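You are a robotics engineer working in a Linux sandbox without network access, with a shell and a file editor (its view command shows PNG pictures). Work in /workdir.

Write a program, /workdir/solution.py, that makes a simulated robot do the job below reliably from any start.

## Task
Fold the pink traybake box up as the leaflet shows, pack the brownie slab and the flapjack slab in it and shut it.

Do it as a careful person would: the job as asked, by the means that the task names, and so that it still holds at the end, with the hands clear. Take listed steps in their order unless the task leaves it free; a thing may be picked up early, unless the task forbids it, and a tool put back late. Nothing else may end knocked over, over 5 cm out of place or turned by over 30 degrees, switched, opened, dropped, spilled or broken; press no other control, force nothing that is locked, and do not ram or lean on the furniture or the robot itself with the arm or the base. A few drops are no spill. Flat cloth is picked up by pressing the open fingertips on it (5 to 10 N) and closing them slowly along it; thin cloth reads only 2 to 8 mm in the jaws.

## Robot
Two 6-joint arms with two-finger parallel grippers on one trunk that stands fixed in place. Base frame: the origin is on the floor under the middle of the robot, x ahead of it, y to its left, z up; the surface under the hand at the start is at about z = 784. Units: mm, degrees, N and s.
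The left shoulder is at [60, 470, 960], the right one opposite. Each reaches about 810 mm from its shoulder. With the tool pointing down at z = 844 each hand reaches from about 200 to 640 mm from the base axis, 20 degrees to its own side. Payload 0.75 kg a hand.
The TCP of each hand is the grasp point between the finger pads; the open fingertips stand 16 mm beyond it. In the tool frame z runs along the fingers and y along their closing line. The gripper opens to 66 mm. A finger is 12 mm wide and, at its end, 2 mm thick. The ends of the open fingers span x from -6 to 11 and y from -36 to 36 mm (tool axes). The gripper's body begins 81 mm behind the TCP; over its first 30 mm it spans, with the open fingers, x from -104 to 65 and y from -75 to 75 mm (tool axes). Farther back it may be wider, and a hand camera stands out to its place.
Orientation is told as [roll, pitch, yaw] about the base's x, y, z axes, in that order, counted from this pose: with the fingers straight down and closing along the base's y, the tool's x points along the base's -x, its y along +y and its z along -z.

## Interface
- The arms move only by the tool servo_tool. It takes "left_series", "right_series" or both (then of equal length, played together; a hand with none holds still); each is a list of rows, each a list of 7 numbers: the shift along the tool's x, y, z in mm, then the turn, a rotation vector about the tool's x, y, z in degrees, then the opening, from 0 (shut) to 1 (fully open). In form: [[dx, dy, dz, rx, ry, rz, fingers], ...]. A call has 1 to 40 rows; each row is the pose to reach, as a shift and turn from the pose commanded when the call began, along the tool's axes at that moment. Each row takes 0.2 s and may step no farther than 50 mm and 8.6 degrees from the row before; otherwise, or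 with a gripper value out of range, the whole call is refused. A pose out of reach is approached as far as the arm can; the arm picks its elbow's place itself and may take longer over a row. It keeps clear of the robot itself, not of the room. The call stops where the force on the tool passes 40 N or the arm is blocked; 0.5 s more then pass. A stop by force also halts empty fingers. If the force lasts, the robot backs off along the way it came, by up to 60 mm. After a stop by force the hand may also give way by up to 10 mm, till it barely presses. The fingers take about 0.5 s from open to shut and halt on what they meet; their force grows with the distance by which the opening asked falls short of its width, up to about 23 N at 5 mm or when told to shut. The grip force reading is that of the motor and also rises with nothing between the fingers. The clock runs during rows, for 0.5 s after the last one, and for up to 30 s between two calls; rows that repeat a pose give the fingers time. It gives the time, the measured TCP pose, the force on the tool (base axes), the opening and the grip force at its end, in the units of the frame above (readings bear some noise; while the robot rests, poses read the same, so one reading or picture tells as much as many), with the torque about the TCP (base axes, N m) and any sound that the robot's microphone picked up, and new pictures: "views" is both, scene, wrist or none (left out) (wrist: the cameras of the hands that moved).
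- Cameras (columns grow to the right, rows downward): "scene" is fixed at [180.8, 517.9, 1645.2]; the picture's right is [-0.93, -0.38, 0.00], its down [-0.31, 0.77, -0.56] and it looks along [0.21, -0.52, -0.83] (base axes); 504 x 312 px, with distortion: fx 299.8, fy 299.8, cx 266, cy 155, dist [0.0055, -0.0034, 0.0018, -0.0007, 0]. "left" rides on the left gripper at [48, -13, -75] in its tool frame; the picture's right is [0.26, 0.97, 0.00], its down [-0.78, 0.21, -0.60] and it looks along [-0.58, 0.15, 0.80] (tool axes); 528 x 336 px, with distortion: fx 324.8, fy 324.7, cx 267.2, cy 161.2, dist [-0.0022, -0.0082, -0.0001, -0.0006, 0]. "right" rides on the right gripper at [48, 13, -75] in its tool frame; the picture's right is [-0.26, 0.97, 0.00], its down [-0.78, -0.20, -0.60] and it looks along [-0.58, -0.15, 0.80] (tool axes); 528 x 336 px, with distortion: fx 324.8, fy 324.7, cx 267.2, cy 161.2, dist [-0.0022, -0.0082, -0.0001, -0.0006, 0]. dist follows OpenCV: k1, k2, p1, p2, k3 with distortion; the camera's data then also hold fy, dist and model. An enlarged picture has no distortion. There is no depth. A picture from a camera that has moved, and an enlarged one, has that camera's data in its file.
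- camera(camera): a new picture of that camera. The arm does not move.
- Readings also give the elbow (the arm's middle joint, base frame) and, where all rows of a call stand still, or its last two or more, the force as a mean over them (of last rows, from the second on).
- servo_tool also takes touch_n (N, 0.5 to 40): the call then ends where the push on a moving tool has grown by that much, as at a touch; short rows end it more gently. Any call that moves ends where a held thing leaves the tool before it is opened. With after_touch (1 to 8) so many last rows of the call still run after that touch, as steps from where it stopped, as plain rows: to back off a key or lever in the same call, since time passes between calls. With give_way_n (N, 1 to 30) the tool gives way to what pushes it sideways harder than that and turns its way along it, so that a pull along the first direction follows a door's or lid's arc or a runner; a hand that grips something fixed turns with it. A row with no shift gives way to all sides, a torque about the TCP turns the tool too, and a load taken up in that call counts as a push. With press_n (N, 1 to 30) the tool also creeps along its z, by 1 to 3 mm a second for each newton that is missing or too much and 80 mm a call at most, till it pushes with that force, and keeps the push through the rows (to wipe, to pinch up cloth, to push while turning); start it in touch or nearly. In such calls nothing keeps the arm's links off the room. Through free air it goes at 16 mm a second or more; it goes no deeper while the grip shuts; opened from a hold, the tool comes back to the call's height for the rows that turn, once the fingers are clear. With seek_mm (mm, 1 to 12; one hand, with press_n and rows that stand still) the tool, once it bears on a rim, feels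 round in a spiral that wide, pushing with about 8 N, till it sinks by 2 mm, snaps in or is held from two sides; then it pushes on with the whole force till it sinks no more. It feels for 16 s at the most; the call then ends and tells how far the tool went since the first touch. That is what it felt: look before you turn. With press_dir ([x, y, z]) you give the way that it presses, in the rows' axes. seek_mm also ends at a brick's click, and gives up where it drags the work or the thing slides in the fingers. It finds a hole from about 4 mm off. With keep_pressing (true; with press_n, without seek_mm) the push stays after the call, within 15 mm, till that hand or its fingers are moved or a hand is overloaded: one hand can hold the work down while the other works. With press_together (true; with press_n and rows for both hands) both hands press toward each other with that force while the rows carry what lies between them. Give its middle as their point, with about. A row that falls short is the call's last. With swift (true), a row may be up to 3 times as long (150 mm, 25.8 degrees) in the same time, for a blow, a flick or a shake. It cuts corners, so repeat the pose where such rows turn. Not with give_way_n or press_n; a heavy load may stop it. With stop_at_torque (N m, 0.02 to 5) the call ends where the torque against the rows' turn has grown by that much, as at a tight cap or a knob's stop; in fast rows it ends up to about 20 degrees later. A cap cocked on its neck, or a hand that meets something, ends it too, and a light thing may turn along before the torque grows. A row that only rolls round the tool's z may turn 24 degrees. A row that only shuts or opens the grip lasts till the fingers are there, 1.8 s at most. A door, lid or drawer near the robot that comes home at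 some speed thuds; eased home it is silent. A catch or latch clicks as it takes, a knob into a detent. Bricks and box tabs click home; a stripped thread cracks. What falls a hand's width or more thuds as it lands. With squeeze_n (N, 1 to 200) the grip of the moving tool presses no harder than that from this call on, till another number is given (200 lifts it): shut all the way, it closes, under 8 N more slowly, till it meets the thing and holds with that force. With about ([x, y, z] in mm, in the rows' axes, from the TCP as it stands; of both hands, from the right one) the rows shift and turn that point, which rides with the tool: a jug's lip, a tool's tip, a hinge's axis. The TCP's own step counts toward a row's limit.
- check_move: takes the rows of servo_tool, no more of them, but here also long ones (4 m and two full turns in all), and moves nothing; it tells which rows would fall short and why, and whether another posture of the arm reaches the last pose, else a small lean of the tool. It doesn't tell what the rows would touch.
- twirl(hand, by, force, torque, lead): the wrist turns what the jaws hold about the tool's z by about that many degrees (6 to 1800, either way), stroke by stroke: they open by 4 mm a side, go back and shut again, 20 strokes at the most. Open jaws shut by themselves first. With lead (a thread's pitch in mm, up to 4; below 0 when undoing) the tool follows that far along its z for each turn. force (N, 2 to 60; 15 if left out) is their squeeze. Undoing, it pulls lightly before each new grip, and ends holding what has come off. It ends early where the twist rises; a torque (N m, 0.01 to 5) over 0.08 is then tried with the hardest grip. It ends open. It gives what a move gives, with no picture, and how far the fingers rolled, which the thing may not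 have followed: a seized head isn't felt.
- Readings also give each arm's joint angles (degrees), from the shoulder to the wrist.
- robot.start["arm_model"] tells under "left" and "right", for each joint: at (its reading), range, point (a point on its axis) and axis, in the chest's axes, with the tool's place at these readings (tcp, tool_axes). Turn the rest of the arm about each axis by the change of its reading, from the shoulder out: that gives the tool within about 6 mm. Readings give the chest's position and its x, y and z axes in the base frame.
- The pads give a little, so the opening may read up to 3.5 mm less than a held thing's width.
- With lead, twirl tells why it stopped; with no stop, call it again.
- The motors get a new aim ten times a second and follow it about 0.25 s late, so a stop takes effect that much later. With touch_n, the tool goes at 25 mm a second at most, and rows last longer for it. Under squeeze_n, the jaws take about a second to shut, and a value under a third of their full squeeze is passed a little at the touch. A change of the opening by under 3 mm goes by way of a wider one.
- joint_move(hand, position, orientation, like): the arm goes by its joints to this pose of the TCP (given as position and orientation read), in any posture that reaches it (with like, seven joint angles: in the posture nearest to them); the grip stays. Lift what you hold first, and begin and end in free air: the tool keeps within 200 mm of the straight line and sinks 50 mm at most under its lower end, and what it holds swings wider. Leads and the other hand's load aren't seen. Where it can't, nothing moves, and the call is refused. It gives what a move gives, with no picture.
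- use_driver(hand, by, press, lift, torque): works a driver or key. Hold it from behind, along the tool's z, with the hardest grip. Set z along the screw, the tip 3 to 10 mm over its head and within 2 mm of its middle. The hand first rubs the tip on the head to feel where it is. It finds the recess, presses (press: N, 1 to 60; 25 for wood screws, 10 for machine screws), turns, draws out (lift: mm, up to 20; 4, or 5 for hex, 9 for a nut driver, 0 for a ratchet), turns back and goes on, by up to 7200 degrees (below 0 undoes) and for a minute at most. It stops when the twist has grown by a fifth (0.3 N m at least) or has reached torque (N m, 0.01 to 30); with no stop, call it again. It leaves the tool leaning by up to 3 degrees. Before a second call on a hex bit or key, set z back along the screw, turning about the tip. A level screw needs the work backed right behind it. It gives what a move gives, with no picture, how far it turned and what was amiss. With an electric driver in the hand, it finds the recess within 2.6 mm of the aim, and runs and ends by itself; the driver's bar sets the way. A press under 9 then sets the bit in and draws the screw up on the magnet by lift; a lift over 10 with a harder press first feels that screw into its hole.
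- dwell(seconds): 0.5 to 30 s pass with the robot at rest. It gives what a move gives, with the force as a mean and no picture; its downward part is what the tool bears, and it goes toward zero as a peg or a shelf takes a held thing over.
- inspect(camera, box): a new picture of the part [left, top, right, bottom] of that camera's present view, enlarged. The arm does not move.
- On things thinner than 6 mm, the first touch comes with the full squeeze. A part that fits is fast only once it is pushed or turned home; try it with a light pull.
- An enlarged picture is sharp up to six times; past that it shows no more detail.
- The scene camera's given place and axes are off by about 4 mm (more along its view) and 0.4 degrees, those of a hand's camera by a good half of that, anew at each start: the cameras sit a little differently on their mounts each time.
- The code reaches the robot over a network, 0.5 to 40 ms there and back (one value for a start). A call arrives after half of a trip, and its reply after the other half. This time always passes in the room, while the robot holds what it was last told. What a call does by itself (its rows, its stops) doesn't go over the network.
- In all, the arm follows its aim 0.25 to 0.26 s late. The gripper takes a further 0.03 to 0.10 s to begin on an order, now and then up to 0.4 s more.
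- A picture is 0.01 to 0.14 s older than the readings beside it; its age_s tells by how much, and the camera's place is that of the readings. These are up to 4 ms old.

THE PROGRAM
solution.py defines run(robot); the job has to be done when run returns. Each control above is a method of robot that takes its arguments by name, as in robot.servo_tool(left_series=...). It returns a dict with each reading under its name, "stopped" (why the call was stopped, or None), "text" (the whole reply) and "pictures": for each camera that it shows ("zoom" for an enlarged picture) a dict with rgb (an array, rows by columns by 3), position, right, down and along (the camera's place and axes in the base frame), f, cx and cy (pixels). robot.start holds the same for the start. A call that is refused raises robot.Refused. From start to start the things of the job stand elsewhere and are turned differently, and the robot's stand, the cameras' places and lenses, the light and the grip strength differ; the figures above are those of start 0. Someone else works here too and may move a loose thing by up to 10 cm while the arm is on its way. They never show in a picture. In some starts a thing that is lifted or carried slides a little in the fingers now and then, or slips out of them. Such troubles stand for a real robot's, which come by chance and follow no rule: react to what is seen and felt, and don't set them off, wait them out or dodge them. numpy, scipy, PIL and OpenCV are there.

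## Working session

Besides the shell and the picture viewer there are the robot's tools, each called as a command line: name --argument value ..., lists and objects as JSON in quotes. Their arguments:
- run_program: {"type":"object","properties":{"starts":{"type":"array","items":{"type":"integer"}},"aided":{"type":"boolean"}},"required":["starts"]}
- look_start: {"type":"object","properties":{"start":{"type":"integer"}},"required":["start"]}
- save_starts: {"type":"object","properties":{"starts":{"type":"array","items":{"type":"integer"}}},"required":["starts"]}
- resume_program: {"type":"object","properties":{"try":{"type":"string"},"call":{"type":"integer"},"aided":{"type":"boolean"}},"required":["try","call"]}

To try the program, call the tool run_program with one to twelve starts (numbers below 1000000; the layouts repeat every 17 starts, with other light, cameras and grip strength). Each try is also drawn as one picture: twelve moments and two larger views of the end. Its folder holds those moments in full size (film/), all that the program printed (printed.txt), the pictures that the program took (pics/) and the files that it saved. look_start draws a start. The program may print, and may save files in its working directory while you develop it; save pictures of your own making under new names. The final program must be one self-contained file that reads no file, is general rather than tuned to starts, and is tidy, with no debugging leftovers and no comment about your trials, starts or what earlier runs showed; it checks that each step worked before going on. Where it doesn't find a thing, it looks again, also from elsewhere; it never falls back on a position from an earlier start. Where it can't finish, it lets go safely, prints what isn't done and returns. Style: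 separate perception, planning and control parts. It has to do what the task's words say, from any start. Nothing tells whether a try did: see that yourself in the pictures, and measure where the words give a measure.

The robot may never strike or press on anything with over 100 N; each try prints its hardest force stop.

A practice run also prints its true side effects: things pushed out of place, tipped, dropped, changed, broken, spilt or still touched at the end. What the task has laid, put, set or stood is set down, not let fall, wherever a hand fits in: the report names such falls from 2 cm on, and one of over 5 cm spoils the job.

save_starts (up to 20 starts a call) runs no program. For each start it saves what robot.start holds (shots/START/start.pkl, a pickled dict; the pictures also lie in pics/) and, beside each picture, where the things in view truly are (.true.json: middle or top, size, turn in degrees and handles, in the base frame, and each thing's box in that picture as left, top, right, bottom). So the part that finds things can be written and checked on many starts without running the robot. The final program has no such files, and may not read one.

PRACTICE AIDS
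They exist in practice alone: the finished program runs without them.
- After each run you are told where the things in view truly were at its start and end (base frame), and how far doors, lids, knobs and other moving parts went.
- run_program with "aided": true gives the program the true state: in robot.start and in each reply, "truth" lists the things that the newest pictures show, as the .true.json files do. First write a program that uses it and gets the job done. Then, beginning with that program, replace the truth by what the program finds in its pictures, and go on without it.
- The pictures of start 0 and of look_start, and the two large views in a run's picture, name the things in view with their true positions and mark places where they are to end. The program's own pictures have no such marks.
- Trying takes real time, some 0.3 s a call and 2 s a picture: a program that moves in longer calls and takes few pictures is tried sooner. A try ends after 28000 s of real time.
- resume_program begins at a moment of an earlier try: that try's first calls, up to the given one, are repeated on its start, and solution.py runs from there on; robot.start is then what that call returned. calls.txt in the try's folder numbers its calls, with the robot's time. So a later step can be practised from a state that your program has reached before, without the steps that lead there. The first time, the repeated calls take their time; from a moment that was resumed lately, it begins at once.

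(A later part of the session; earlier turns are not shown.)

View /workdir/pics/f2.png

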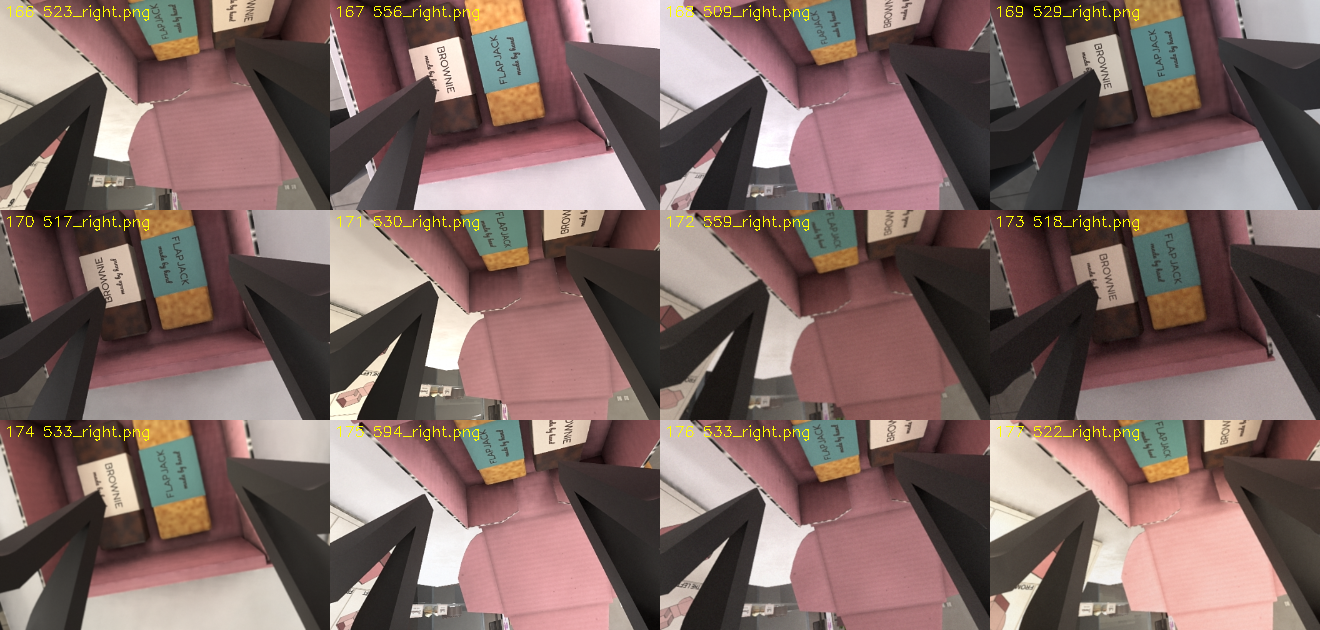

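run_program --starts '[178,179,180,181,182,183,50321,274906,618453,903778]'

```text
start 178: the program ran to its end; ended at 1164 s after 579 calls; force stops 0; side effects: none; picture: runs/079_start178/film.png
truly, at the start (base frame, mm): pink traybake box middle [370.0, 144.0, 785.0], turned -6.0 degrees; brownie slab middle [328.0, -135.0, 793.0], turned 177.0 degrees; pink traybake box inside top [370.0, 145.0, 787.0], turned -6.0 degrees; flapjack slab middle [547.0, -148.0, 793.0], turned 0.0 degrees; pink traybake box left side middle [259.0, 155.0, 785.0], turned to -0.0 degrees (shut 90.0, open 0.0); pink traybake box back wall middle [381.0, 249.0, 785.0], turned to -0.0 degrees (shut 90.0, open 0.0); pink traybake box left back ear middle [270.0, 257.0, 785.0], turned to 0.0 degrees (shut 90.0, open 0.0); pink traybake box inner wall middle [351.0, -27.0, 785.0], turned to 0.0 degrees (shut 90.0, open 0.0); pink traybake box left front ear middle [248.0, 53.0, 785.0], turned to -0.0 degrees (shut 90.0, open 0.0); pink traybake box front wall middle [358.0, 38.0, 785.0], turned to -0.0 degrees (shut 90.0, open 0.0); pink traybake box wall top middle [355.0, 5.0, 785.0], turned to -0.0 degrees (shut 90.0, open 0.0); pink traybake box right side middle [480.0, 132.0, 785.0], turned to -0.0 degrees (shut 90.0, open 0.0); pink traybake box right back ear middle [491.0, 234.0, 785.0], turned to 0.0 degrees (shut 90.0, open 0.0); pink traybake box lid middle [392.0, 350.0, 785.0], turned to 0.0 degrees (shut 90.0, open 0.0); pink traybake box left lid wing middle [293.0, 364.0, 785.0], turned to 0.0 degrees (shut 90.0, open 0.0); pink traybake box right front ear middle [469.0, 30.0, 785.0], turned to -0.0 degrees (shut 90.0, open 0.0)
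truly, at the end (base frame, mm): pink traybake box middle [400.0, -60.0, 785.0], turned 0.0 degrees; pink traybake box wall top middle [400.0, -134.0, 844.0], turned to 91.6 degrees (shut 90.0, open 0.0); pink traybake box left front ear middle [348.0, -134.0, 815.0], turned to 89.6 degrees (shut 90.0, open 0.0); pink traybake box front wall middle [400.0, -137.0, 815.0], turned to 89.5 degrees (shut 90.0, open 0.0); pink traybake box inner wall middle [400.0, -130.0, 815.0], turned to 87.8 degrees (shut 90.0, open 0.0); pink traybake box lid flap middle [400.0, -125.0, 813.0], turned to 85.3 degrees (shut 90.0, open 0.0); pink traybake box lid middle [400.0, -53.0, 841.0], turned to 94.5 degrees (shut 90.0, open 0.0); pink traybake box left side middle [318.0, -60.0, 815.0], turned to 89.7 degrees (shut 90.0, open 0.0); pink traybake box left lid wing middle [325.0, -56.0, 818.0], turned to 95.6 degrees (shut 90.0, open 0.0)
truly, parts that move: pink traybake box left side turns from 90 (shut) to 0 (open) degrees: -0 at the start, -0 to 148.6 on the way, 89.7 at the end; pink traybake box back wall turns from 90 (shut) to 0 (open) degrees: -0 at the start, -0.5 to 90.4 on the way, 88 at the end; pink traybake box left back ear turns from 90 (shut) to 0 (open) degrees: 0 at the start, -34.9 to 146.7 on the way, 89.5 at the end; pink traybake box inner wall turns from 90 (shut) to 0 (open) degrees: 0 at the start, 0 to 108 on the way, 87.8 at the end; pink traybake box left front ear turns from 90 (shut) to 0 (open) degrees: -0 at the start, -35 to 144.6 on the way, 89.6 at the end; pink traybake box front wall turns from 90 (shut) to 0 (open) degrees: -0 at the start, -0.2 to 90.4 on the way, 89.5 at the end; pink traybake box wall top turns from 90 (shut) to 0 (open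) degrees: -0 at the start, -0 to 97.2 on the way, 91.6 at the end; pink traybake box right side turns from 90 (shut) to 0 (open) degrees: -0 at the start, -0 to 146.8 on the way, 89.7 at the end
The box is folded, packed and shut.

start 179: the program ran to its end; ended at 1165 s after 589 calls; force stops 0; side effects: none; picture: runs/079_start179/film.png
truly, at the start (base frame, mm): pink traybake box middle [421.0, 159.0, 785.0], turned -17.0 degrees; brownie slab middle [415.0, -131.0, 793.0], turned 153.0 degrees; pink traybake box inside top [421.0, 161.0, 787.0], turned -17.0 degrees; flapjack slab middle [616.0, -102.0, 793.0], turned -138.0 degrees; pink traybake box left side middle [315.0, 192.0, 785.0], turned to -0.0 degrees (shut 90.0, open 0.0); pink traybake box left front ear middle [285.0, 93.0, 785.0], turned to -0.0 degrees (shut 90.0, open 0.0); pink traybake box left back ear middle [345.0, 290.0, 785.0], turned to 0.0 degrees (shut 90.0, open 0.0); pink traybake box front wall middle [390.0, 58.0, 785.0], turned to -0.0 degrees (shut 90.0, open 0.0); pink traybake box back wall middle [452.0, 261.0, 785.0], turned to -0.0 degrees (shut 90.0, open 0.0); pink traybake box wall top middle [380.0, 26.0, 785.0], turned to -0.0 degrees (shut 90.0, open 0.0); pink traybake box inner wall middle [371.0, -5.0, 785.0], turned to -0.0 degrees (shut 90.0, open 0.0); pink traybake box left lid wing middle [387.0, 390.0, 785.0], turned to 0.0 degrees (shut 90.0, open 0.0); pink traybake box right side middle [527.0, 127.0, 785.0], turned to -0.0 degrees (shut 90.0, open 0.0); pink traybake box lid middle [481.0, 358.0, 785.0], turned to 0.0 degrees (shut 90.0, open 0.0); pink traybake box right front ear middle [497.0, 29.0, 785.0], turned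 to -0.0 degrees (shut 90.0, open 0.0); pink traybake box right back ear middle [557.0, 225.0, 785.0], turned to 0.0 degrees (shut 90.0, open 0.0)
truly, at the end (base frame, mm): pink traybake box wall top middle [403.0, -127.0, 844.0], turned to 91.3 degrees (shut 90.0, open 0.0); pink traybake box front wall middle [403.0, -131.0, 815.0], turned to 89.5 degrees (shut 90.0, open 0.0); pink traybake box inner wall middle [403.0, -123.0, 815.0], turned to 88.0 degrees (shut 90.0, open 0.0); pink traybake box lid flap middle [403.0, -119.0, 814.0], turned to 85.8 degrees (shut 90.0, open 0.0); pink traybake box lid middle [403.0, -47.0, 841.0], turned to 94.0 degrees (shut 90.0, open 0.0); pink traybake box left side middle [321.0, -54.0, 815.0], turned to 89.6 degrees (shut 90.0, open 0.0); pink traybake box left lid wing middle [327.0, -50.0, 819.0], turned to 92.9 degrees (shut 90.0, open 0.0)
truly, parts that move: pink traybake box left side turns from 90 (shut) to 0 (open) degrees: -0 at the start, -0 to 146.9 on the way, 89.6 at the end; pink traybake box left front ear turns from 90 (shut) to 0 (open) degrees: -0 at the start, -27.9 to 146.6 on the way, 89.6 at the end; pink traybake box left back ear turns from 90 (shut) to 0 (open) degrees: 0 at the start, -27.9 to 144.9 on the way, 89.5 at the end; pink traybake box front wall turns from 90 (shut) to 0 (open) degrees: -0 at the start, -0.2 to 90.4 on the way, 89.5 at the end; pink traybake box back wall turns from 90 (shut) to 0 (open) degrees: -0 at the start, -0.6 to 90.4 on the way, 88 at the end; pink traybake box wall top turns from 90 (shut) to 0 (open) degrees: -0 at the start, -0 to 96.8 on the way, 91.3 at the end; pink traybake box inner wall turns from 90 (shut) to 0 (open) degrees: -0 at the start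, -0 to 109.3 on the way, 88 at the end; pink traybake box left lid wing turns from 90 (shut) to 0 (open) degrees: 0 at the start, 0 to 156.2 on the way, 92.9 at the end
The box is folded, packed and shut.

start 180: the program ran to its end; ended at 1187 s after 595 calls; force stops 0; side effects: none; picture: runs/079_start180/film.png
truly, at the start (base frame, mm): pink traybake box middle [381.0, -2.0, 785.0], turned 2.0 degrees; brownie slab middle [262.0, -198.0, 793.0], turned 76.0 degrees; pink traybake box inside top [381.0, -1.0, 787.0], turned 2.0 degrees; flapjack slab middle [554.0, -205.0, 793.0], turned -17.0 degrees; pink traybake box left side middle [270.0, -7.0, 785.0], turned to 0.0 degrees (shut 90.0, open 0.0); pink traybake box back wall middle [377.0, 104.0, 785.0], turned to -0.0 degrees (shut 90.0, open 0.0); pink traybake box left back ear middle [266.0, 96.0, 785.0], turned to 0.0 degrees (shut 90.0, open 0.0); pink traybake box front wall middle [385.0, -109.0, 785.0], turned to 0.0 degrees (shut 90.0, open 0.0); pink traybake box right side middle [492.0, 2.0, 785.0], turned to -0.0 degrees (shut 90.0, open 0.0); pink traybake box left front ear middle [274.0, -109.0, 785.0], turned to -0.0 degrees (shut 90.0, open 0.0); pink traybake box right back ear middle [488.0, 104.0, 785.0], turned to 0.0 degrees (shut 90.0, open 0.0); pink traybake box wall top middle [386.0, -141.0, 785.0], turned to -0.0 degrees (shut 90.0, open 0.0); pink traybake box lid middle [373.0, 205.0, 785.0], turned to 0.0 degrees (shut 90.0, open 0.0); pink traybake box inner wall middle [388.0, -174.0, 785.0], turned to 0.0 degrees (shut 90.0, open 0.0); pink traybake box right front ear middle [496.0, -101.0, 785.0], turned to -0.0 degrees (shut 90.0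, open 0.0); pink traybake box left lid wing middle [274.0, 204.0, 785.0], turned to 0.0 degrees (shut 90.0, open 0.0)
truly, at the end (base frame, mm): pink traybake box wall top middle [400.0, -128.0, 844.0], turned to 90.6 degrees (shut 90.0, open 0.0); pink traybake box front wall middle [400.0, -131.0, 815.0], turned to 89.5 degrees (shut 90.0, open 0.0); pink traybake box inner wall middle [400.0, -124.0, 815.0], turned to 88.7 degrees (shut 90.0, open 0.0); pink traybake box lid flap middle [400.0, -119.0, 813.0], turned to 85.5 degrees (shut 90.0, open 0.0); pink traybake box lid middle [398.0, -47.0, 841.0], turned to 94.3 degrees (shut 90.0, open 0.0); pink traybake box left side middle [317.0, -56.0, 815.0], turned to 89.7 degrees (shut 90.0, open 0.0); pink traybake box left lid wing middle [324.0, -51.0, 819.0], turned to 96.0 degrees (shut 90.0, open 0.0); pink traybake box right lid wing middle [474.0, -48.0, 819.0], turned to 94.7 degrees (shut 90.0, open 0.0); pink traybake box right side middle [480.0, -52.0, 815.0], turned to 89.7 degrees (shut 90.0, open 0.0)
truly, parts that move: pink traybake box left side turns from 90 (shut) to 0 (open) degrees: 0 at the start, 0 to 148.7 on the way, 89.7 at the end; pink traybake box back wall turns from 90 (shut) to 0 (open) degrees: -0 at the start, -0.6 to 90.4 on the way, 88 at the end; pink traybake box left back ear turns from 90 (shut) to 0 (open) degrees: 0 at the start, -35.4 to 145.3 on the way, 89.5 at the end; pink traybake box front wall turns from 90 (shut) to 0 (open) degrees: 0 at the start, -0.2 to 90.4 on the way, 89.5 at the end; pink traybake box right side turns from 90 (shut) to 0 (open) degrees: -0 at the start, -0 to 149 on the way, 89.7 at the end; pink traybake box left front ear turns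 from 90 (shut) to 0 (open) degrees: -0 at the start, -35.4 to 147.3 on the way, 89.6 at the end; pink traybake box right back ear turns from 90 (shut) to 0 (open) degrees: 0 at the start, -36.7 to 147.3 on the way, 89.5 at the end; pink traybake box wall top turns from 90 (shut) to 0 (open) degrees: -0 at the start, -0 to 96.8 on the way, 90.6 at the end
The box is folded, packed and shut.

start 181: the program ran to its end; ended at 1170 s after 594 calls; force stops 0; side effects: none; picture: runs/079_start181/film.png
truly, at the start (base frame, mm): pink traybake box middle [455.0, 19.0, 785.0], turned -4.0 degrees; pink traybake box inside top [455.0, 21.0, 787.0], turned -4.0 degrees; flapjack slab middle [487.0, -265.0, 793.0], turned -16.0 degrees; pink traybake box left side middle [344.0, 28.0, 785.0], turned to -0.0 degrees (shut 90.0, open 0.0); pink traybake box left back ear middle [352.0, 130.0, 785.0], turned to 0.0 degrees (shut 90.0, open 0.0); pink traybake box inner wall middle [442.0, -152.0, 785.0], turned to 0.0 degrees (shut 90.0, open 0.0); pink traybake box wall top middle [444.0, -120.0, 785.0], turned to -0.0 degrees (shut 90.0, open 0.0); pink traybake box back wall middle [463.0, 125.0, 785.0], turned to -0.0 degrees (shut 90.0, open 0.0); pink traybake box left front ear middle [336.0, -75.0, 785.0], turned to -0.0 degrees (shut 90.0, open 0.0); pink traybake box front wall middle [447.0, -87.0, 785.0], turned to -0.0 degrees (shut 90.0, open 0.0); pink traybake box left lid wing middle [372.0, 237.0, 785.0], turned to 0.0 degrees (shut 90.0, open 0.0); pink traybake box lid middle [471.0, 226.0, 785.0], turned to 0.0 degrees (shut 90.0, open 0.0); pink traybake box right front ear middle [558.0, -92.0, 785.0], turned to -0.0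 degrees (shut 90.0, open 0.0); pink traybake box right side middle [566.0, 10.0, 785.0], turned to -0.0 degrees (shut 90.0, open 0.0); pink traybake box right back ear middle [574.0, 113.0, 785.0], turned to 0.0 degrees (shut 90.0, open 0.0); pink traybake box right lid wing middle [571.0, 221.0, 785.0], turned to 0.0 degrees (shut 90.0, open 0.0)
truly, at the end (base frame, mm): pink traybake box middle [404.0, -59.0, 785.0], turned 1.0 degrees; brownie slab middle [374.0, -56.0, 796.0], turned 90.0 degrees; bundled apron middle [368.0, 652.0, 844.0], turned -82.0 degrees; bundled apron middle [370.0, 665.0, 806.0], turned -90.0 degrees; pink traybake box wall top middle [405.0, -133.0, 844.0], turned to 90.7 degrees (shut 90.0, open 0.0); pink traybake box front wall middle [405.0, -136.0, 815.0], turned to 89.5 degrees (shut 90.0, open 0.0); pink traybake box inner wall middle [405.0, -129.0, 815.0], turned to 88.6 degrees (shut 90.0, open 0.0); pink traybake box lid flap middle [405.0, -124.0, 813.0], turned to 85.4 degrees (shut 90.0, open 0.0); pink traybake box lid middle [404.0, -52.0, 841.0], turned to 94.4 degrees (shut 90.0, open 0.0); pink traybake box left side middle [322.0, -60.0, 815.0], turned to 89.7 degrees (shut 90.0, open 0.0); pink traybake box left lid wing middle [329.0, -56.0, 818.0], turned to 94.9 degrees (shut 90.0, open 0.0)
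truly, parts that move: pink traybake box left side turns from 90 (shut) to 0 (open) degrees: -0 at the start, -0 to 148.4 on the way, 89.7 at the end; pink traybake box left back ear turns from 90 (shut) to 0 (open) degrees: 0 at the start, -34.4 to 144.9 on the way, 89.5 at the end; pink traybake box inner wall turns from 90 (shut) to 0 (open) degrees: 0 at the start, 0 to 105 on the way, 88.6 at the end; pink traybake box wall top turns from 90 (shut) to 0 (open) degrees: -0 at the start, -0 to 97.1 on the way, 90.7 at the end; pink traybake box back wall turns from 90 (shut) to 0 (open) degrees: -0 at the start, -0.3 to 90.4 on the way, 88 at the end; pink traybake box left front ear turns from 90 (shut) to 0 (open) degrees: -0 at the start, -34.4 to 143.6 on the way, 89.6 at the end; pink traybake box front wall turns from 90 (shut) to 0 (open) degrees: -0 at the start, -0.2 to 90.4 on the way, 89.5 at the end; pink traybake box left lid wing turns from 90 (shut) to 0 (open) degrees: 0 at the start, 0 to 160.1 on the way, 94.9 at the end
The box is folded, packed and shut.

start 182: the program ran to its end; ended at 1156 s after 583 calls; force stops 0; side effects: none; picture: runs/079_start182/film.png
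truly, at the start (base frame, mm): pink traybake box middle [472.0, 204.0, 785.0], turned 31.0 degrees; brownie slab middle [359.0, -60.0, 793.0], turned 11.0 degrees; pink traybake box inside top [471.0, 206.0, 787.0], turned 31.0 degrees; flapjack slab middle [492.0, -80.0, 793.0], turned 17.0 degrees; pink traybake box right lid wing middle [448.0, 436.0, 785.0], turned to 0.0 degrees (shut 90.0, open 0.0); pink traybake box lid middle [365.0, 382.0, 785.0], turned to 0.0 degrees (shut 90.0, open 0.0); pink traybake box back wall middle [417.0, 295.0, 785.0], turned to -0.0 degrees (shut 90.0, open 0.0); pink traybake box right back ear middle [514.0, 350.0, 785.0], turned to 0.0 degrees (shut 90.0, open 0.0); pink traybake box lid flap middle [314.0, 464.0, 785.0], turned to 0.0 degrees (shut 90.0, open 0.0); pink traybake box left lid wing middle [278.0, 333.0, 785.0], turned to 0.0 degrees (shut 90.0, open 0.0); pink traybake box right side middle [567.0, 262.0, 785.0], turned to -0.0 degrees (shut 90.0, open 0.0); pink traybake box left back ear middle [324.0, 234.0, 785.0], turned to 0.0 degrees (shut 90.0, open 0.0); pink traybake box left front ear middle [431.0, 59.0, 785.0], turned to -0.0 degrees (shut 90.0, open 0.0); pink traybake box left side middle [377.0, 147.0, 785.0], turned to -0.0 degrees (shut 90.0, open 0.0); pink traybake box right front ear middle [621.0, 175.0, 785.0], turned to -0.0 degrees (shut 90.0, open 0.0); pink traybake box front wall middle [528.0, 114.0, 785.0], turned to -0.0 degrees (shut 90.0, open 0.0)
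truly, at the end (base frame, mm): pink traybake box middle [401.0, -51.0, 785.0], turned 1.0 degrees; flapjack slab middle [430.0, -47.0, 796.0], turned 90.0 degrees; pink traybake box wall top middle [402.0, -125.0, 844.0], turned to 91.0 degrees (shut 90.0, open 0.0); pink traybake box front wall middle [402.0, -128.0, 815.0], turned to 89.5 degrees (shut 90.0, open 0.0); pink traybake box inner wall middle [402.0, -121.0, 815.0], turned to 88.3 degrees (shut 90.0, open 0.0); pink traybake box lid flap middle [402.0, -117.0, 813.0], turned to 85.4 degrees (shut 90.0, open 0.0); pink traybake box lid middle [401.0, -44.0, 841.0], turned to 94.5 degrees (shut 90.0, open 0.0); pink traybake box left side middle [319.0, -53.0, 815.0], turned to 89.7 degrees (shut 90.0, open 0.0); pink traybake box left lid wing middle [325.0, -48.0, 818.0], turned to 93.5 degrees (shut 90.0, open 0.0)
truly, parts that move: pink traybake box right lid wing turns from 90 (shut) to 0 (open) degrees: 0 at the start, 0 to 158.5 on the way, 94.1 at the end; pink traybake box lid turns from 90 (shut) to 0 (open) degrees: 0 at the start, -0.1 to 94.5 on the way, 94.5 at the end; pink traybake box back wall turns from 90 (shut) to 0 (open) degrees: -0 at the start, -0.3 to 90.4 on the way, 88 at the end; pink traybake box right back ear turns from 90 (shut) to 0 (open) degrees: 0 at the start, -27.9 to 147 on the way, 89.5 at the end; pink traybake box lid flap turns from 90 (shut) to 0 (open) degrees: 0 at the start, 0 to 113.3 on the way, 85.4 at the end; pink traybake box left lid wing turns from 90 (shut) to 0 (open) degrees: 0 at the start, 0 to 157.4 on the way, 93.5 at the end; pink traybake box right side turns from 90 (shut) to 0 (open) degrees: -0 at the start, -0 to 147 on the way, 89.7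 at the end; pink traybake box left back ear turns from 90 (shut) to 0 (open) degrees: 0 at the start, -29.2 to 145.3 on the way, 89.5 at the end
The box is folded, packed and shut.

start 183: the program ran to its end; ended at 1160 s after 583 calls; force stops 0; side effects: none; picture: runs/079_start183/film.png
truly, at the start (base frame, mm): pink traybake box middle [423.0, 193.0, 785.0], turned -2.0 degrees; brownie slab middle [308.0, -47.0, 793.0], turned 98.0 degrees; pink traybake box inside top [423.0, 195.0, 787.0], turned -2.0 degrees; flapjack slab middle [595.0, -38.0, 793.0], turned -132.0 degrees; pink traybake box left back ear middle [315.0, 299.0, 785.0], turned to 0.0 degrees (shut 90.0, open 0.0); pink traybake box back wall middle [426.0, 299.0, 785.0], turned to -0.0 degrees (shut 90.0, open 0.0); pink traybake box left side middle [312.0, 196.0, 785.0], turned to -0.0 degrees (shut 90.0, open 0.0); pink traybake box left lid wing middle [330.0, 407.0, 785.0], turned to 0.0 degrees (shut 90.0, open 0.0); pink traybake box lid middle [429.0, 400.0, 785.0], turned to 0.0 degrees (shut 90.0, open 0.0); pink traybake box right back ear middle [537.0, 292.0, 785.0], turned to 0.0 degrees (shut 90.0, open 0.0); pink traybake box left front ear middle [309.0, 94.0, 785.0], turned to -0.0 degrees (shut 90.0, open 0.0); pink traybake box right side middle [534.0, 190.0, 785.0], turned to -0.0 degrees (shut 90.0, open 0.0); pink traybake box right lid wing middle [529.0, 401.0, 785.0], turned to 0.0 degrees (shut 90.0, open 0.0); pink traybake box front wall middle [420.0, 87.0, 785.0], turned to -0.0 degrees (shut 90.0, open 0.0); pink traybake box lid flap middle [432.0, 496.0, 785.0], turned to 0.0 degrees (shut 90.0, open 0.0); pink traybake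 box wall top middle [419.0, 54.0, 785.0], turned to -0.0 degrees (shut 90.0, open 0.0)
truly, at the end (base frame, mm): pink traybake box middle [405.0, -60.0, 785.0], turned 1.0 degrees; brownie slab middle [378.0, -57.0, 796.0], turned 90.0 degrees; pink traybake box wall top middle [406.0, -133.0, 844.0], turned to 90.7 degrees (shut 90.0, open 0.0); pink traybake box left front ear middle [354.0, -134.0, 815.0], turned to 89.6 degrees (shut 90.0, open 0.0); pink traybake box front wall middle [407.0, -137.0, 815.0], turned to 89.5 degrees (shut 90.0, open 0.0); pink traybake box inner wall middle [406.0, -130.0, 815.0], turned to 88.6 degrees (shut 90.0, open 0.0); pink traybake box lid flap middle [406.0, -125.0, 813.0], turned to 85.4 degrees (shut 90.0, open 0.0); pink traybake box lid middle [405.0, -53.0, 841.0], turned to 94.4 degrees (shut 90.0, open 0.0); pink traybake box left side middle [324.0, -61.0, 815.0], turned to 89.7 degrees (shut 90.0, open 0.0); pink traybake box left lid wing middle [330.0, -57.0, 819.0], turned to 95.4 degrees (shut 90.0, open 0.0)
truly, parts that move: pink traybake box left back ear turns from 90 (shut) to 0 (open) degrees: 0 at the start, -35.3 to 145.7 on the way, 89.5 at the end; pink traybake box back wall turns from 90 (shut) to 0 (open) degrees: -0 at the start, -0.3 to 90.4 on the way, 88 at the end; pink traybake box left side turns from 90 (shut) to 0 (open) degrees: -0 at the start, -0 to 148.6 on the way, 89.7 at the end; pink traybake box left lid wing turns from 90 (shut) to 0 (open) degrees: 0 at the start, 0 to 160.5 on the way, 95.4 at the end; pink traybake box lid turns from 90 (shut) to 0 (open) degrees: 0 at the start, -0.1 to 94.4 on the way, 94.4 at the end; pink traybake box right back ear turns from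 90 (shut) to 0 (open) degrees: 0 at the start, -28.9 to 145 on the way, 89.5 at the end; pink traybake box left front ear turns from 90 (shut) to 0 (open) degrees: -0 at the start, -35.4 to 143.4 on the way, 89.6 at the end; pink traybake box right side turns from 90 (shut) to 0 (open) degrees: -0 at the start, -0 to 147.3 on the way, 89.7 at the end
The box is folded, packed and shut.

start 50321: the program ran to its end; ended at 1213 s after 615 calls; force stops 0; side effects: none; picture: runs/079_start50321/film.png
truly, at the start (base frame, mm): pink traybake box middle [423.0, 185.0, 785.0], turned -28.0 degrees; brownie slab middle [377.0, -137.0, 793.0], turned -18.0 degrees; pink traybake box inside top [424.0, 187.0, 787.0], turned -28.0 degrees; flapjack slab middle [548.0, -92.0, 793.0], turned 26.0 degrees; pink traybake box inner wall middle [343.0, 33.0, 785.0], turned to -0.0 degrees (shut 90.0, open 0.0); pink traybake box left side middle [325.0, 237.0, 785.0], turned to -0.0 degrees (shut 90.0, open 0.0); pink traybake box wall top middle [358.0, 62.0, 785.0], turned to -0.0 degrees (shut 90.0, open 0.0); pink traybake box left front ear middle [277.0, 146.0, 785.0], turned to -0.0 degrees (shut 90.0, open 0.0); pink traybake box left back ear middle [373.0, 328.0, 785.0], turned to 0.0 degrees (shut 90.0, open 0.0); pink traybake box front wall middle [374.0, 91.0, 785.0], turned to -0.0 degrees (shut 90.0, open 0.0); pink traybake box right front ear middle [474.0, 43.0, 785.0], turned to -0.0 degrees (shut 90.0, open 0.0); pink traybake box back wall middle [472.0, 279.0, 785.0], turned to -0.0 degrees (shut 90.0, open 0.0); pink traybake box right side middle [522.0, 133.0, 785.0], turned to -0.0 degrees (shut 90.0, open 0.0); pink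 traybake box left lid wing middle [433.0, 418.0, 785.0], turned to 0.0 degrees (shut 90.0, open 0.0); pink traybake box right back ear middle [569.0, 224.0, 785.0], turned to 0.0 degrees (shut 90.0, open 0.0); pink traybake box lid middle [519.0, 369.0, 785.0], turned to 0.0 degrees (shut 90.0, open 0.0)
truly, at the end (base frame, mm): pink traybake box middle [400.0, -51.0, 785.0], turned 0.0 degrees; pink traybake box wall top middle [400.0, -125.0, 844.0], turned to 89.4 degrees (shut 90.0, open 0.0); pink traybake box front wall middle [400.0, -128.0, 815.0], turned to 89.5 degrees (shut 90.0, open 0.0); pink traybake box inner wall middle [400.0, -121.0, 815.0], turned to 89.9 degrees (shut 90.0, open 0.0); pink traybake box lid flap middle [400.0, -117.0, 814.0], turned to 85.6 degrees (shut 90.0, open 0.0); bundled apron middle [418.0, 802.0, 844.0], turned -82.0 degrees; pink traybake box lid middle [400.0, -44.0, 841.0], turned to 94.2 degrees (shut 90.0, open 0.0); pink traybake box left side middle [318.0, -51.0, 815.0], turned to 89.6 degrees (shut 90.0, open 0.0); pink traybake box left lid wing middle [325.0, -47.0, 819.0], turned to 95.8 degrees (shut 90.0, open 0.0)
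truly, parts that move: pink traybake box inner wall turns from 90 (shut) to 0 (open) degrees: -0 at the start, -0 to 105.6 on the way, 89.9 at the end; pink traybake box left side turns from 90 (shut) to 0 (open) degrees: -0 at the start, -0 to 147.4 on the way, 89.6 at the end; pink traybake box wall top turns from 90 (shut) to 0 (open) degrees: -0 at the start, -0 to 96.5 on the way, 89.4 at the end; pink traybake box left front ear turns from 90 (shut) to 0 (open) degrees: -0 at the start, -29.7 to 144 on the way, 89.6 at the end; pink traybake box left back ear turns from 90 (shut) to 0 (open) degrees: 0 at the start, -29.6 to 145.3 on the way, 89.5 at the end; pink traybake box front wall turns from 90 (shut) to 0 (open) degrees: -0 at the start, -0.2 to 90.4 on the way, 89.5 at the end; pink traybake box right front ear turns from 90 (shut) to 0 (open) degrees: -0 at the start, -30.3 to 151.6 on the way, 89.6 at the end; pink traybake box back wall turns from 90 (shut) to 0 (open) degrees: -0 at the start, -0.5 to 90.4 on the way, 88 at the end
Trouble while carrying the brownie: stopped in row 10 (right hand): the held thing left the tool; the commanded pose is now the measured one
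Trouble while trying to pack the brownie: the brownie isn't in the jaws
The box is folded, packed and shut.

start 274906: the program ran to its end; ended at 1261 s after 663 calls; force stops 0; side effects: none; picture: runs/079_start274906/film.png
truly, at the start (base frame, mm): pink traybake box middle [464.0, 130.0, 785.0], turned 36.0 degrees; brownie slab middle [349.0, -106.0, 793.0], turned -64.0 degrees; pink traybake box inside top [463.0, 131.0, 787.0], turned 36.0 degrees; flapjack slab middle [648.0, -100.0, 793.0], turned 64.0 degrees; pink traybake box left back ear middle [314.0, 148.0, 785.0], turned to 0.0 degrees (shut 90.0, open 0.0); pink traybake box left side middle [374.0, 64.0, 785.0], turned to -0.0 degrees (shut 90.0, open 0.0); pink traybake box back wall middle [401.0, 216.0, 785.0], turned to -0.0 degrees (shut 90.0, open 0.0); pink traybake box left lid wing middle [259.0, 242.0, 785.0], turned to 0.0 degrees (shut 90.0, open 0.0); pink traybake box left front ear middle [435.0, -18.0, 785.0], turned to -0.0 degrees (shut 90.0, open 0.0); pink traybake box lid middle [342.0, 297.0, 785.0], turned to -0.0 degrees (shut 90.0, open 0.0); pink traybake box front wall middle [526.0, 44.0, 785.0], turned to -0.0 degrees (shut 90.0, open 0.0); pink traybake box right back ear middle [493.0, 278.0, 785.0], turned to 0.0 degrees (shut 90.0, open 0.0); pink traybake box wall top middle [546.0, 17.0, 785.0], turned to -0.0 degrees (shut 90.0, open 0.0); pink traybake box right side middle [554.0, 195.0, 785.0], turned to -0.0 degrees (shut 90.0, open 0.0); pink traybake box right lid wing middle [420.0, 359.0, 785.0], turned to 0.0 degrees (shut 90.0, open 0.0); pink traybake box lid flap middle [285.0, 375.0, 785.0], turned to 0.0 degrees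 (shut 90.0, open 0.0)
truly, at the end (base frame, mm): pink traybake box middle [404.0, -53.0, 785.0], turned 1.0 degrees; pink traybake box wall top middle [405.0, -126.0, 844.0], turned to 89.5 degrees (shut 90.0, open 0.0); pink traybake box front wall middle [406.0, -129.0, 815.0], turned to 89.5 degrees (shut 90.0, open 0.0); pink traybake box inner wall middle [405.0, -122.0, 815.0], turned to 89.8 degrees (shut 90.0, open 0.0); pink traybake box lid flap middle [405.0, -118.0, 814.0], turned to 85.9 degrees (shut 90.0, open 0.0); bundled apron middle [468.0, 802.0, 844.0], turned -82.0 degrees; pink traybake box lid middle [404.0, -46.0, 842.0], turned to 93.9 degrees (shut 90.0, open 0.0); pink traybake box left side middle [322.0, -54.0, 815.0], turned to 89.6 degrees (shut 90.0, open 0.0); pink traybake box left lid wing middle [328.0, -50.0, 819.0], turned to 93.2 degrees (shut 90.0, open 0.0)
truly, parts that move: pink traybake box left back ear turns from 90 (shut) to 0 (open) degrees: 0 at the start, -28.1 to 145.3 on the way, 89.5 at the end; pink traybake box left side turns from 90 (shut) to 0 (open) degrees: -0 at the start, -0 to 147.1 on the way, 89.6 at the end; pink traybake box back wall turns from 90 (shut) to 0 (open) degrees: -0 at the start, -0.5 to 90.4 on the way, 88 at the end; pink traybake box left lid wing turns from 90 (shut) to 0 (open) degrees: 0 at the start, 0 to 157.1 on the way, 93.2 at the end; pink traybake box left front ear turns from 90 (shut) to 0 (open) degrees: -0 at the start, -28.2 to 146 on the way, 89.6 at the end; pink traybake box lid turns from 90 (shut) to 0 (open) degrees: -0 at the start, -0.1 to 93.9 on the way, 93.9 at the end; pink traybake box front wall turns from 90 (shut) to 0 (open) degrees: -0 at the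 start, -0.2 to 90.4 on the way, 89.5 at the end; pink traybake box right back ear turns from 90 (shut) to 0 (open) degrees: 0 at the start, -27.9 to 145.8 on the way, 89.5 at the end
Trouble while trying to raise the back wall and lid: the box doesn't look as it should
The box is folded, packed and shut.

start 618453: the program ran to its end; ended at 1205 s after 604 calls; force stops 0; side effects: none; picture: runs/079_start618453/film.png
truly, at the start (base frame, mm): pink traybake box middle [381.0, -2.0, 785.0], turned 2.0 degrees; brownie slab middle [262.0, -198.0, 793.0], turned 76.0 degrees; pink traybake box inside top [381.0, -1.0, 787.0], turned 2.0 degrees; flapjack slab middle [554.0, -205.0, 793.0], turned -17.0 degrees; pink traybake box back wall middle [377.0, 104.0, 785.0], turned to -0.0 degrees (shut 90.0, open 0.0); pink traybake box left back ear middle [266.0, 96.0, 785.0], turned to 0.0 degrees (shut 90.0, open 0.0); pink traybake box left side middle [270.0, -7.0, 785.0], turned to 0.0 degrees (shut 90.0, open 0.0); pink traybake box lid middle [373.0, 205.0, 785.0], turned to 0.0 degrees (shut 90.0, open 0.0); pink traybake box left lid wing middle [274.0, 204.0, 785.0], turned to 0.0 degrees (shut 90.0, open 0.0); pink traybake box right back ear middle [488.0, 104.0, 785.0], turned to 0.0 degrees (shut 90.0, open 0.0); pink traybake box right side middle [492.0, 2.0, 785.0], turned to -0.0 degrees (shut 90.0, open 0.0); pink traybake box right lid wing middle [472.0, 212.0, 785.0], turned to 0.0 degrees (shut 90.0, open 0.0); pink traybake box front wall middle [385.0, -109.0, 785.0], turned to 0.0 degrees (shut 90.0, open 0.0); pink traybake box left front ear middle [274.0, -109.0, 785.0], turned to -0.0 degrees (shut 90.0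, open 0.0); pink traybake box wall top middle [386.0, -141.0, 785.0], turned to -0.0 degrees (shut 90.0, open 0.0); pink traybake box lid flap middle [370.0, 301.0, 785.0], turned to 0.0 degrees (shut 90.0, open 0.0)
truly, at the end (base frame, mm): pink traybake box middle [396.0, -48.0, 785.0], turned 1.0 degrees; brownie slab middle [366.0, -46.0, 796.0], turned -90.0 degrees; flapjack slab middle [423.0, -45.0, 796.0], turned 91.0 degrees; bundled apron middle [368.0, 702.0, 844.0], turned -82.0 degrees; bundled apron middle [370.0, 715.0, 806.0], turned -90.0 degrees; pink traybake box wall top middle [397.0, -122.0, 844.0], turned to 90.5 degrees (shut 90.0, open 0.0); pink traybake box left front ear middle [345.0, -122.0, 815.0], turned to 89.6 degrees (shut 90.0, open 0.0); pink traybake box front wall middle [397.0, -125.0, 815.0], turned to 89.5 degrees (shut 90.0, open 0.0); pink traybake box inner wall middle [397.0, -118.0, 815.0], turned to 88.8 degrees (shut 90.0, open 0.0); pink traybake box lid flap middle [397.0, -113.0, 814.0], turned to 85.9 degrees (shut 90.0, open 0.0); pink traybake box lid middle [396.0, -41.0, 842.0], turned to 93.9 degrees (shut 90.0, open 0.0); pink traybake box left side middle [314.0, -49.0, 815.0], turned to 89.6 degrees (shut 90.0, open 0.0); pink traybake box left lid wing middle [321.0, -45.0, 819.0], turned to 94.2 degrees (shut 90.0, open 0.0)
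truly, parts that move: pink traybake box back wall turns from 90 (shut) to 0 (open) degrees: -0 at the start, -0.7 to 90.4 on the way, 88 at the end; pink traybake box left back ear turns from 90 (shut) to 0 (open) degrees: 0 at the start, -28.8 to 144.9 on the way, 89.5 at the end; pink traybake box left side turns from 90 (shut) to 0 (open) degrees: 0 at the start, 0 to 147.2 on the way, 89.6 at the end; pink traybake box lid turns from 90 (shut) to 0 (open) degrees: 0 at the start, -0.1 to 93.9 on the way, 93.9 at the end; pink traybake box left lid wing turns from 90 (shut) to 0 (open) degrees: 0 at the start, 0 to 158.5 on the way, 94.2 at the end; pink traybake box right back ear turns from 90 (shut) to 0 (open) degrees: 0 at the start, -28.1 to 146.1 on the way, 89.5 at the end; pink traybake box right side turns from 90 (shut) to 0 (open) degrees: -0 at the start, -0 to 147.1 on the way, 89.6 at the end; pink traybake box right lid wing turns from 90 (shut) to 0 (open) degrees: 0 at the start, 0 to 157.7 on the way, 93.8 at the end
The box is folded, packed and shut.

start 903778: the program ran to its end; ended at 1267 s after 627 calls; force stops 0; side effects: none; picture: runs/079_start903778/film.png
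truly, at the start (base frame, mm): pink traybake box middle [369.0, 90.0, 785.0], turned -27.0 degrees; brownie slab middle [280.0, -239.0, 793.0], turned -98.0 degrees; pink traybake box inside top [369.0, 91.0, 787.0], turned -27.0 degrees; flapjack slab middle [533.0, -222.0, 793.0], turned -16.0 degrees; pink traybake box front wall middle [321.0, -5.0, 785.0], turned to -0.0 degrees (shut 90.0, open 0.0); pink traybake box left side middle [269.0, 140.0, 785.0], turned to -0.0 degrees (shut 90.0, open 0.0); pink traybake box wall top middle [306.0, -34.0, 785.0], turned to -0.0 degrees (shut 90.0, open 0.0); pink traybake box left front ear middle [223.0, 48.0, 785.0], turned to -0.0 degrees (shut 90.0, open 0.0); pink traybake box right side middle [468.0, 40.0, 785.0], turned to -0.0 degrees (shut 90.0, open 0.0); pink traybake box back wall middle [417.0, 185.0, 785.0], turned to -0.0 degrees (shut 90.0, open 0.0); pink traybake box inner wall middle [291.0, -63.0, 785.0], turned to -0.0 degrees (shut 90.0, open 0.0); pink traybake box right front ear middle [421.0, -52.0, 785.0], turned to -0.0 degrees (shut 90.0, open 0.0); pink traybake box left back ear middle [316.0, 231.0, 785.0], turned to 0.0 degrees (shut 90.0, open 0.0); pink traybake box right back ear middle [514.0, 131.0, 785.0], turned to 0.0 degrees (shut 90.0, open 0.0); pink traybake box lid middle [462.0, 275.0, 785.0], turned to 0.0 degrees (shut 90.0, open 0.0); pink traybake box left lid wing middle [375.0, 323.0, 785.0], turned to 0.0 degrees (shut 90.0, open 0.0)
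truly, at the end (base frame, mm): pink traybake box middle [428.0, -116.0, 785.0], turned -1.0 degrees; brownie slab middle [400.0, -95.0, 796.0], turned -89.0 degrees; pink traybake box inside top [428.0, -114.0, 787.0], turned -1.0 degrees; flapjack slab middle [453.0, -96.0, 796.0], turned 87.0 degrees; pink traybake box wall top middle [427.0, -190.0, 844.0], turned to 83.8 degrees (shut 90.0, open 0.0); bundled apron middle [368.0, 702.0, 844.0], turned -82.0 degrees; pink traybake box front wall middle [427.0, -193.0, 815.0], turned to 89.6 degrees (shut 90.0, open 0.0); pink traybake box inner wall middle [427.0, -186.0, 816.0], turned to 95.4 degrees (shut 90.0, open 0.0); bundled apron middle [370.0, 715.0, 806.0], turned -90.0 degrees; pink traybake box lid flap middle [431.0, 76.0, 942.0], turned to 69.5 degrees (shut 90.0, open 0.0); pink traybake box left side middle [346.0, -115.0, 815.0], turned to 88.8 degrees (shut 90.0, open 0.0); pink traybake box left lid wing middle [355.0, 39.0, 875.0], turned to 93.7 degrees (shut 90.0, open 0.0); pink traybake box lid middle [431.0, 55.0, 861.0], turned to 44.7 degrees (shut 90.0, open 0.0); pink traybake box right side middle [510.0, -118.0, 815.0], turned to 88.9 degrees (shut 90.0, open 0.0); pink traybake box left back ear middle [376.0, -39.0, 815.0], turned to 84.0 degrees (shut 90.0, open 0.0)
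truly, parts that move: pink traybake box front wall turns from 90 (shut) to 0 (open) degrees: -0 at the start, -0.2 to 90.5 on the way, 89.6 at the end; pink traybake box left side turns from 90 (shut) to 0 (open) degrees: -0 at the start, -0 to 147 on the way, 88.8 at the end; pink traybake box wall top turns from 90 (shut) to 0 (open) degrees: -0 at the start, -0 to 96.8 on the way, 83.8 at the end; pink traybake box left front ear turns from 90 (shut) to 0 (open) degrees: -0 at the start, -27.9 to 146.1 on the way, 89.8 at the end; pink traybake box right side turns from 90 (shut) to 0 (open) degrees: -0 at the start, -0 to 147 on the way, 88.9 at the end; pink traybake box back wall turns from 90 (shut) to 0 (open) degrees: -0 at the start, -0.4 to 90.4 on the way, 14.3 at the end; pink traybake box inner wall turns from 90 (shut) to 0 (open) degrees: -0 at the start, -0 to 109.9 on the way, 95.4 at the end; pink traybake box right front ear turns from 90 (shut) to 0 (open) degrees: -0 at the start, -27.9 to 151.3 on the way, 89.6 at the end
Trouble while trying to shut the lid: the box doesn't look as it should
The box is folded, packed and shut.
```

```bash
cd /workdir; ls runs/079_start903778 | head -20; cat runs/079_start903778/printed.txt | tail -30; ls runs/079_start903778/pics | tail -40; tail -5 runs/079_start903778/calls.txt
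```

```text
calls.txt
film
film.png
pics
printed.txt
solution.py
Trouble while trying to shut the lid: the box doesn't look as it should
The box is folded, packed and shut.
607_zoom.json
607_zoom.png
619_left.json
619_left.png
620_right.json
620_right.png
621_zoom.json
621_zoom.png
635_left.json
635_left.png
639_left.json
639_left.png
640_zoom.json
640_zoom.png
642_left.json
642_left.png
643_zoom.json
643_zoom.png
645_left.json
645_left.png
646_zoom.json
646_zoom.png
649_left.json
649_left.png
650_right.json
650_right.png
651_zoom.json
651_zoom.png
655_left.json
655_left.png
656_zoom.json
656_zoom.png
670_left.json
670_left.png
671_right.json
671_right.png
672_zoom.json
672_zoom.png
686_left.json
686_left.png
623 1254.0 s servo_tool
624 1256.2 s servo_tool
625 1261.7 s dwell
626 1261.7 s camera
627 1267.2 s servo_tool
```

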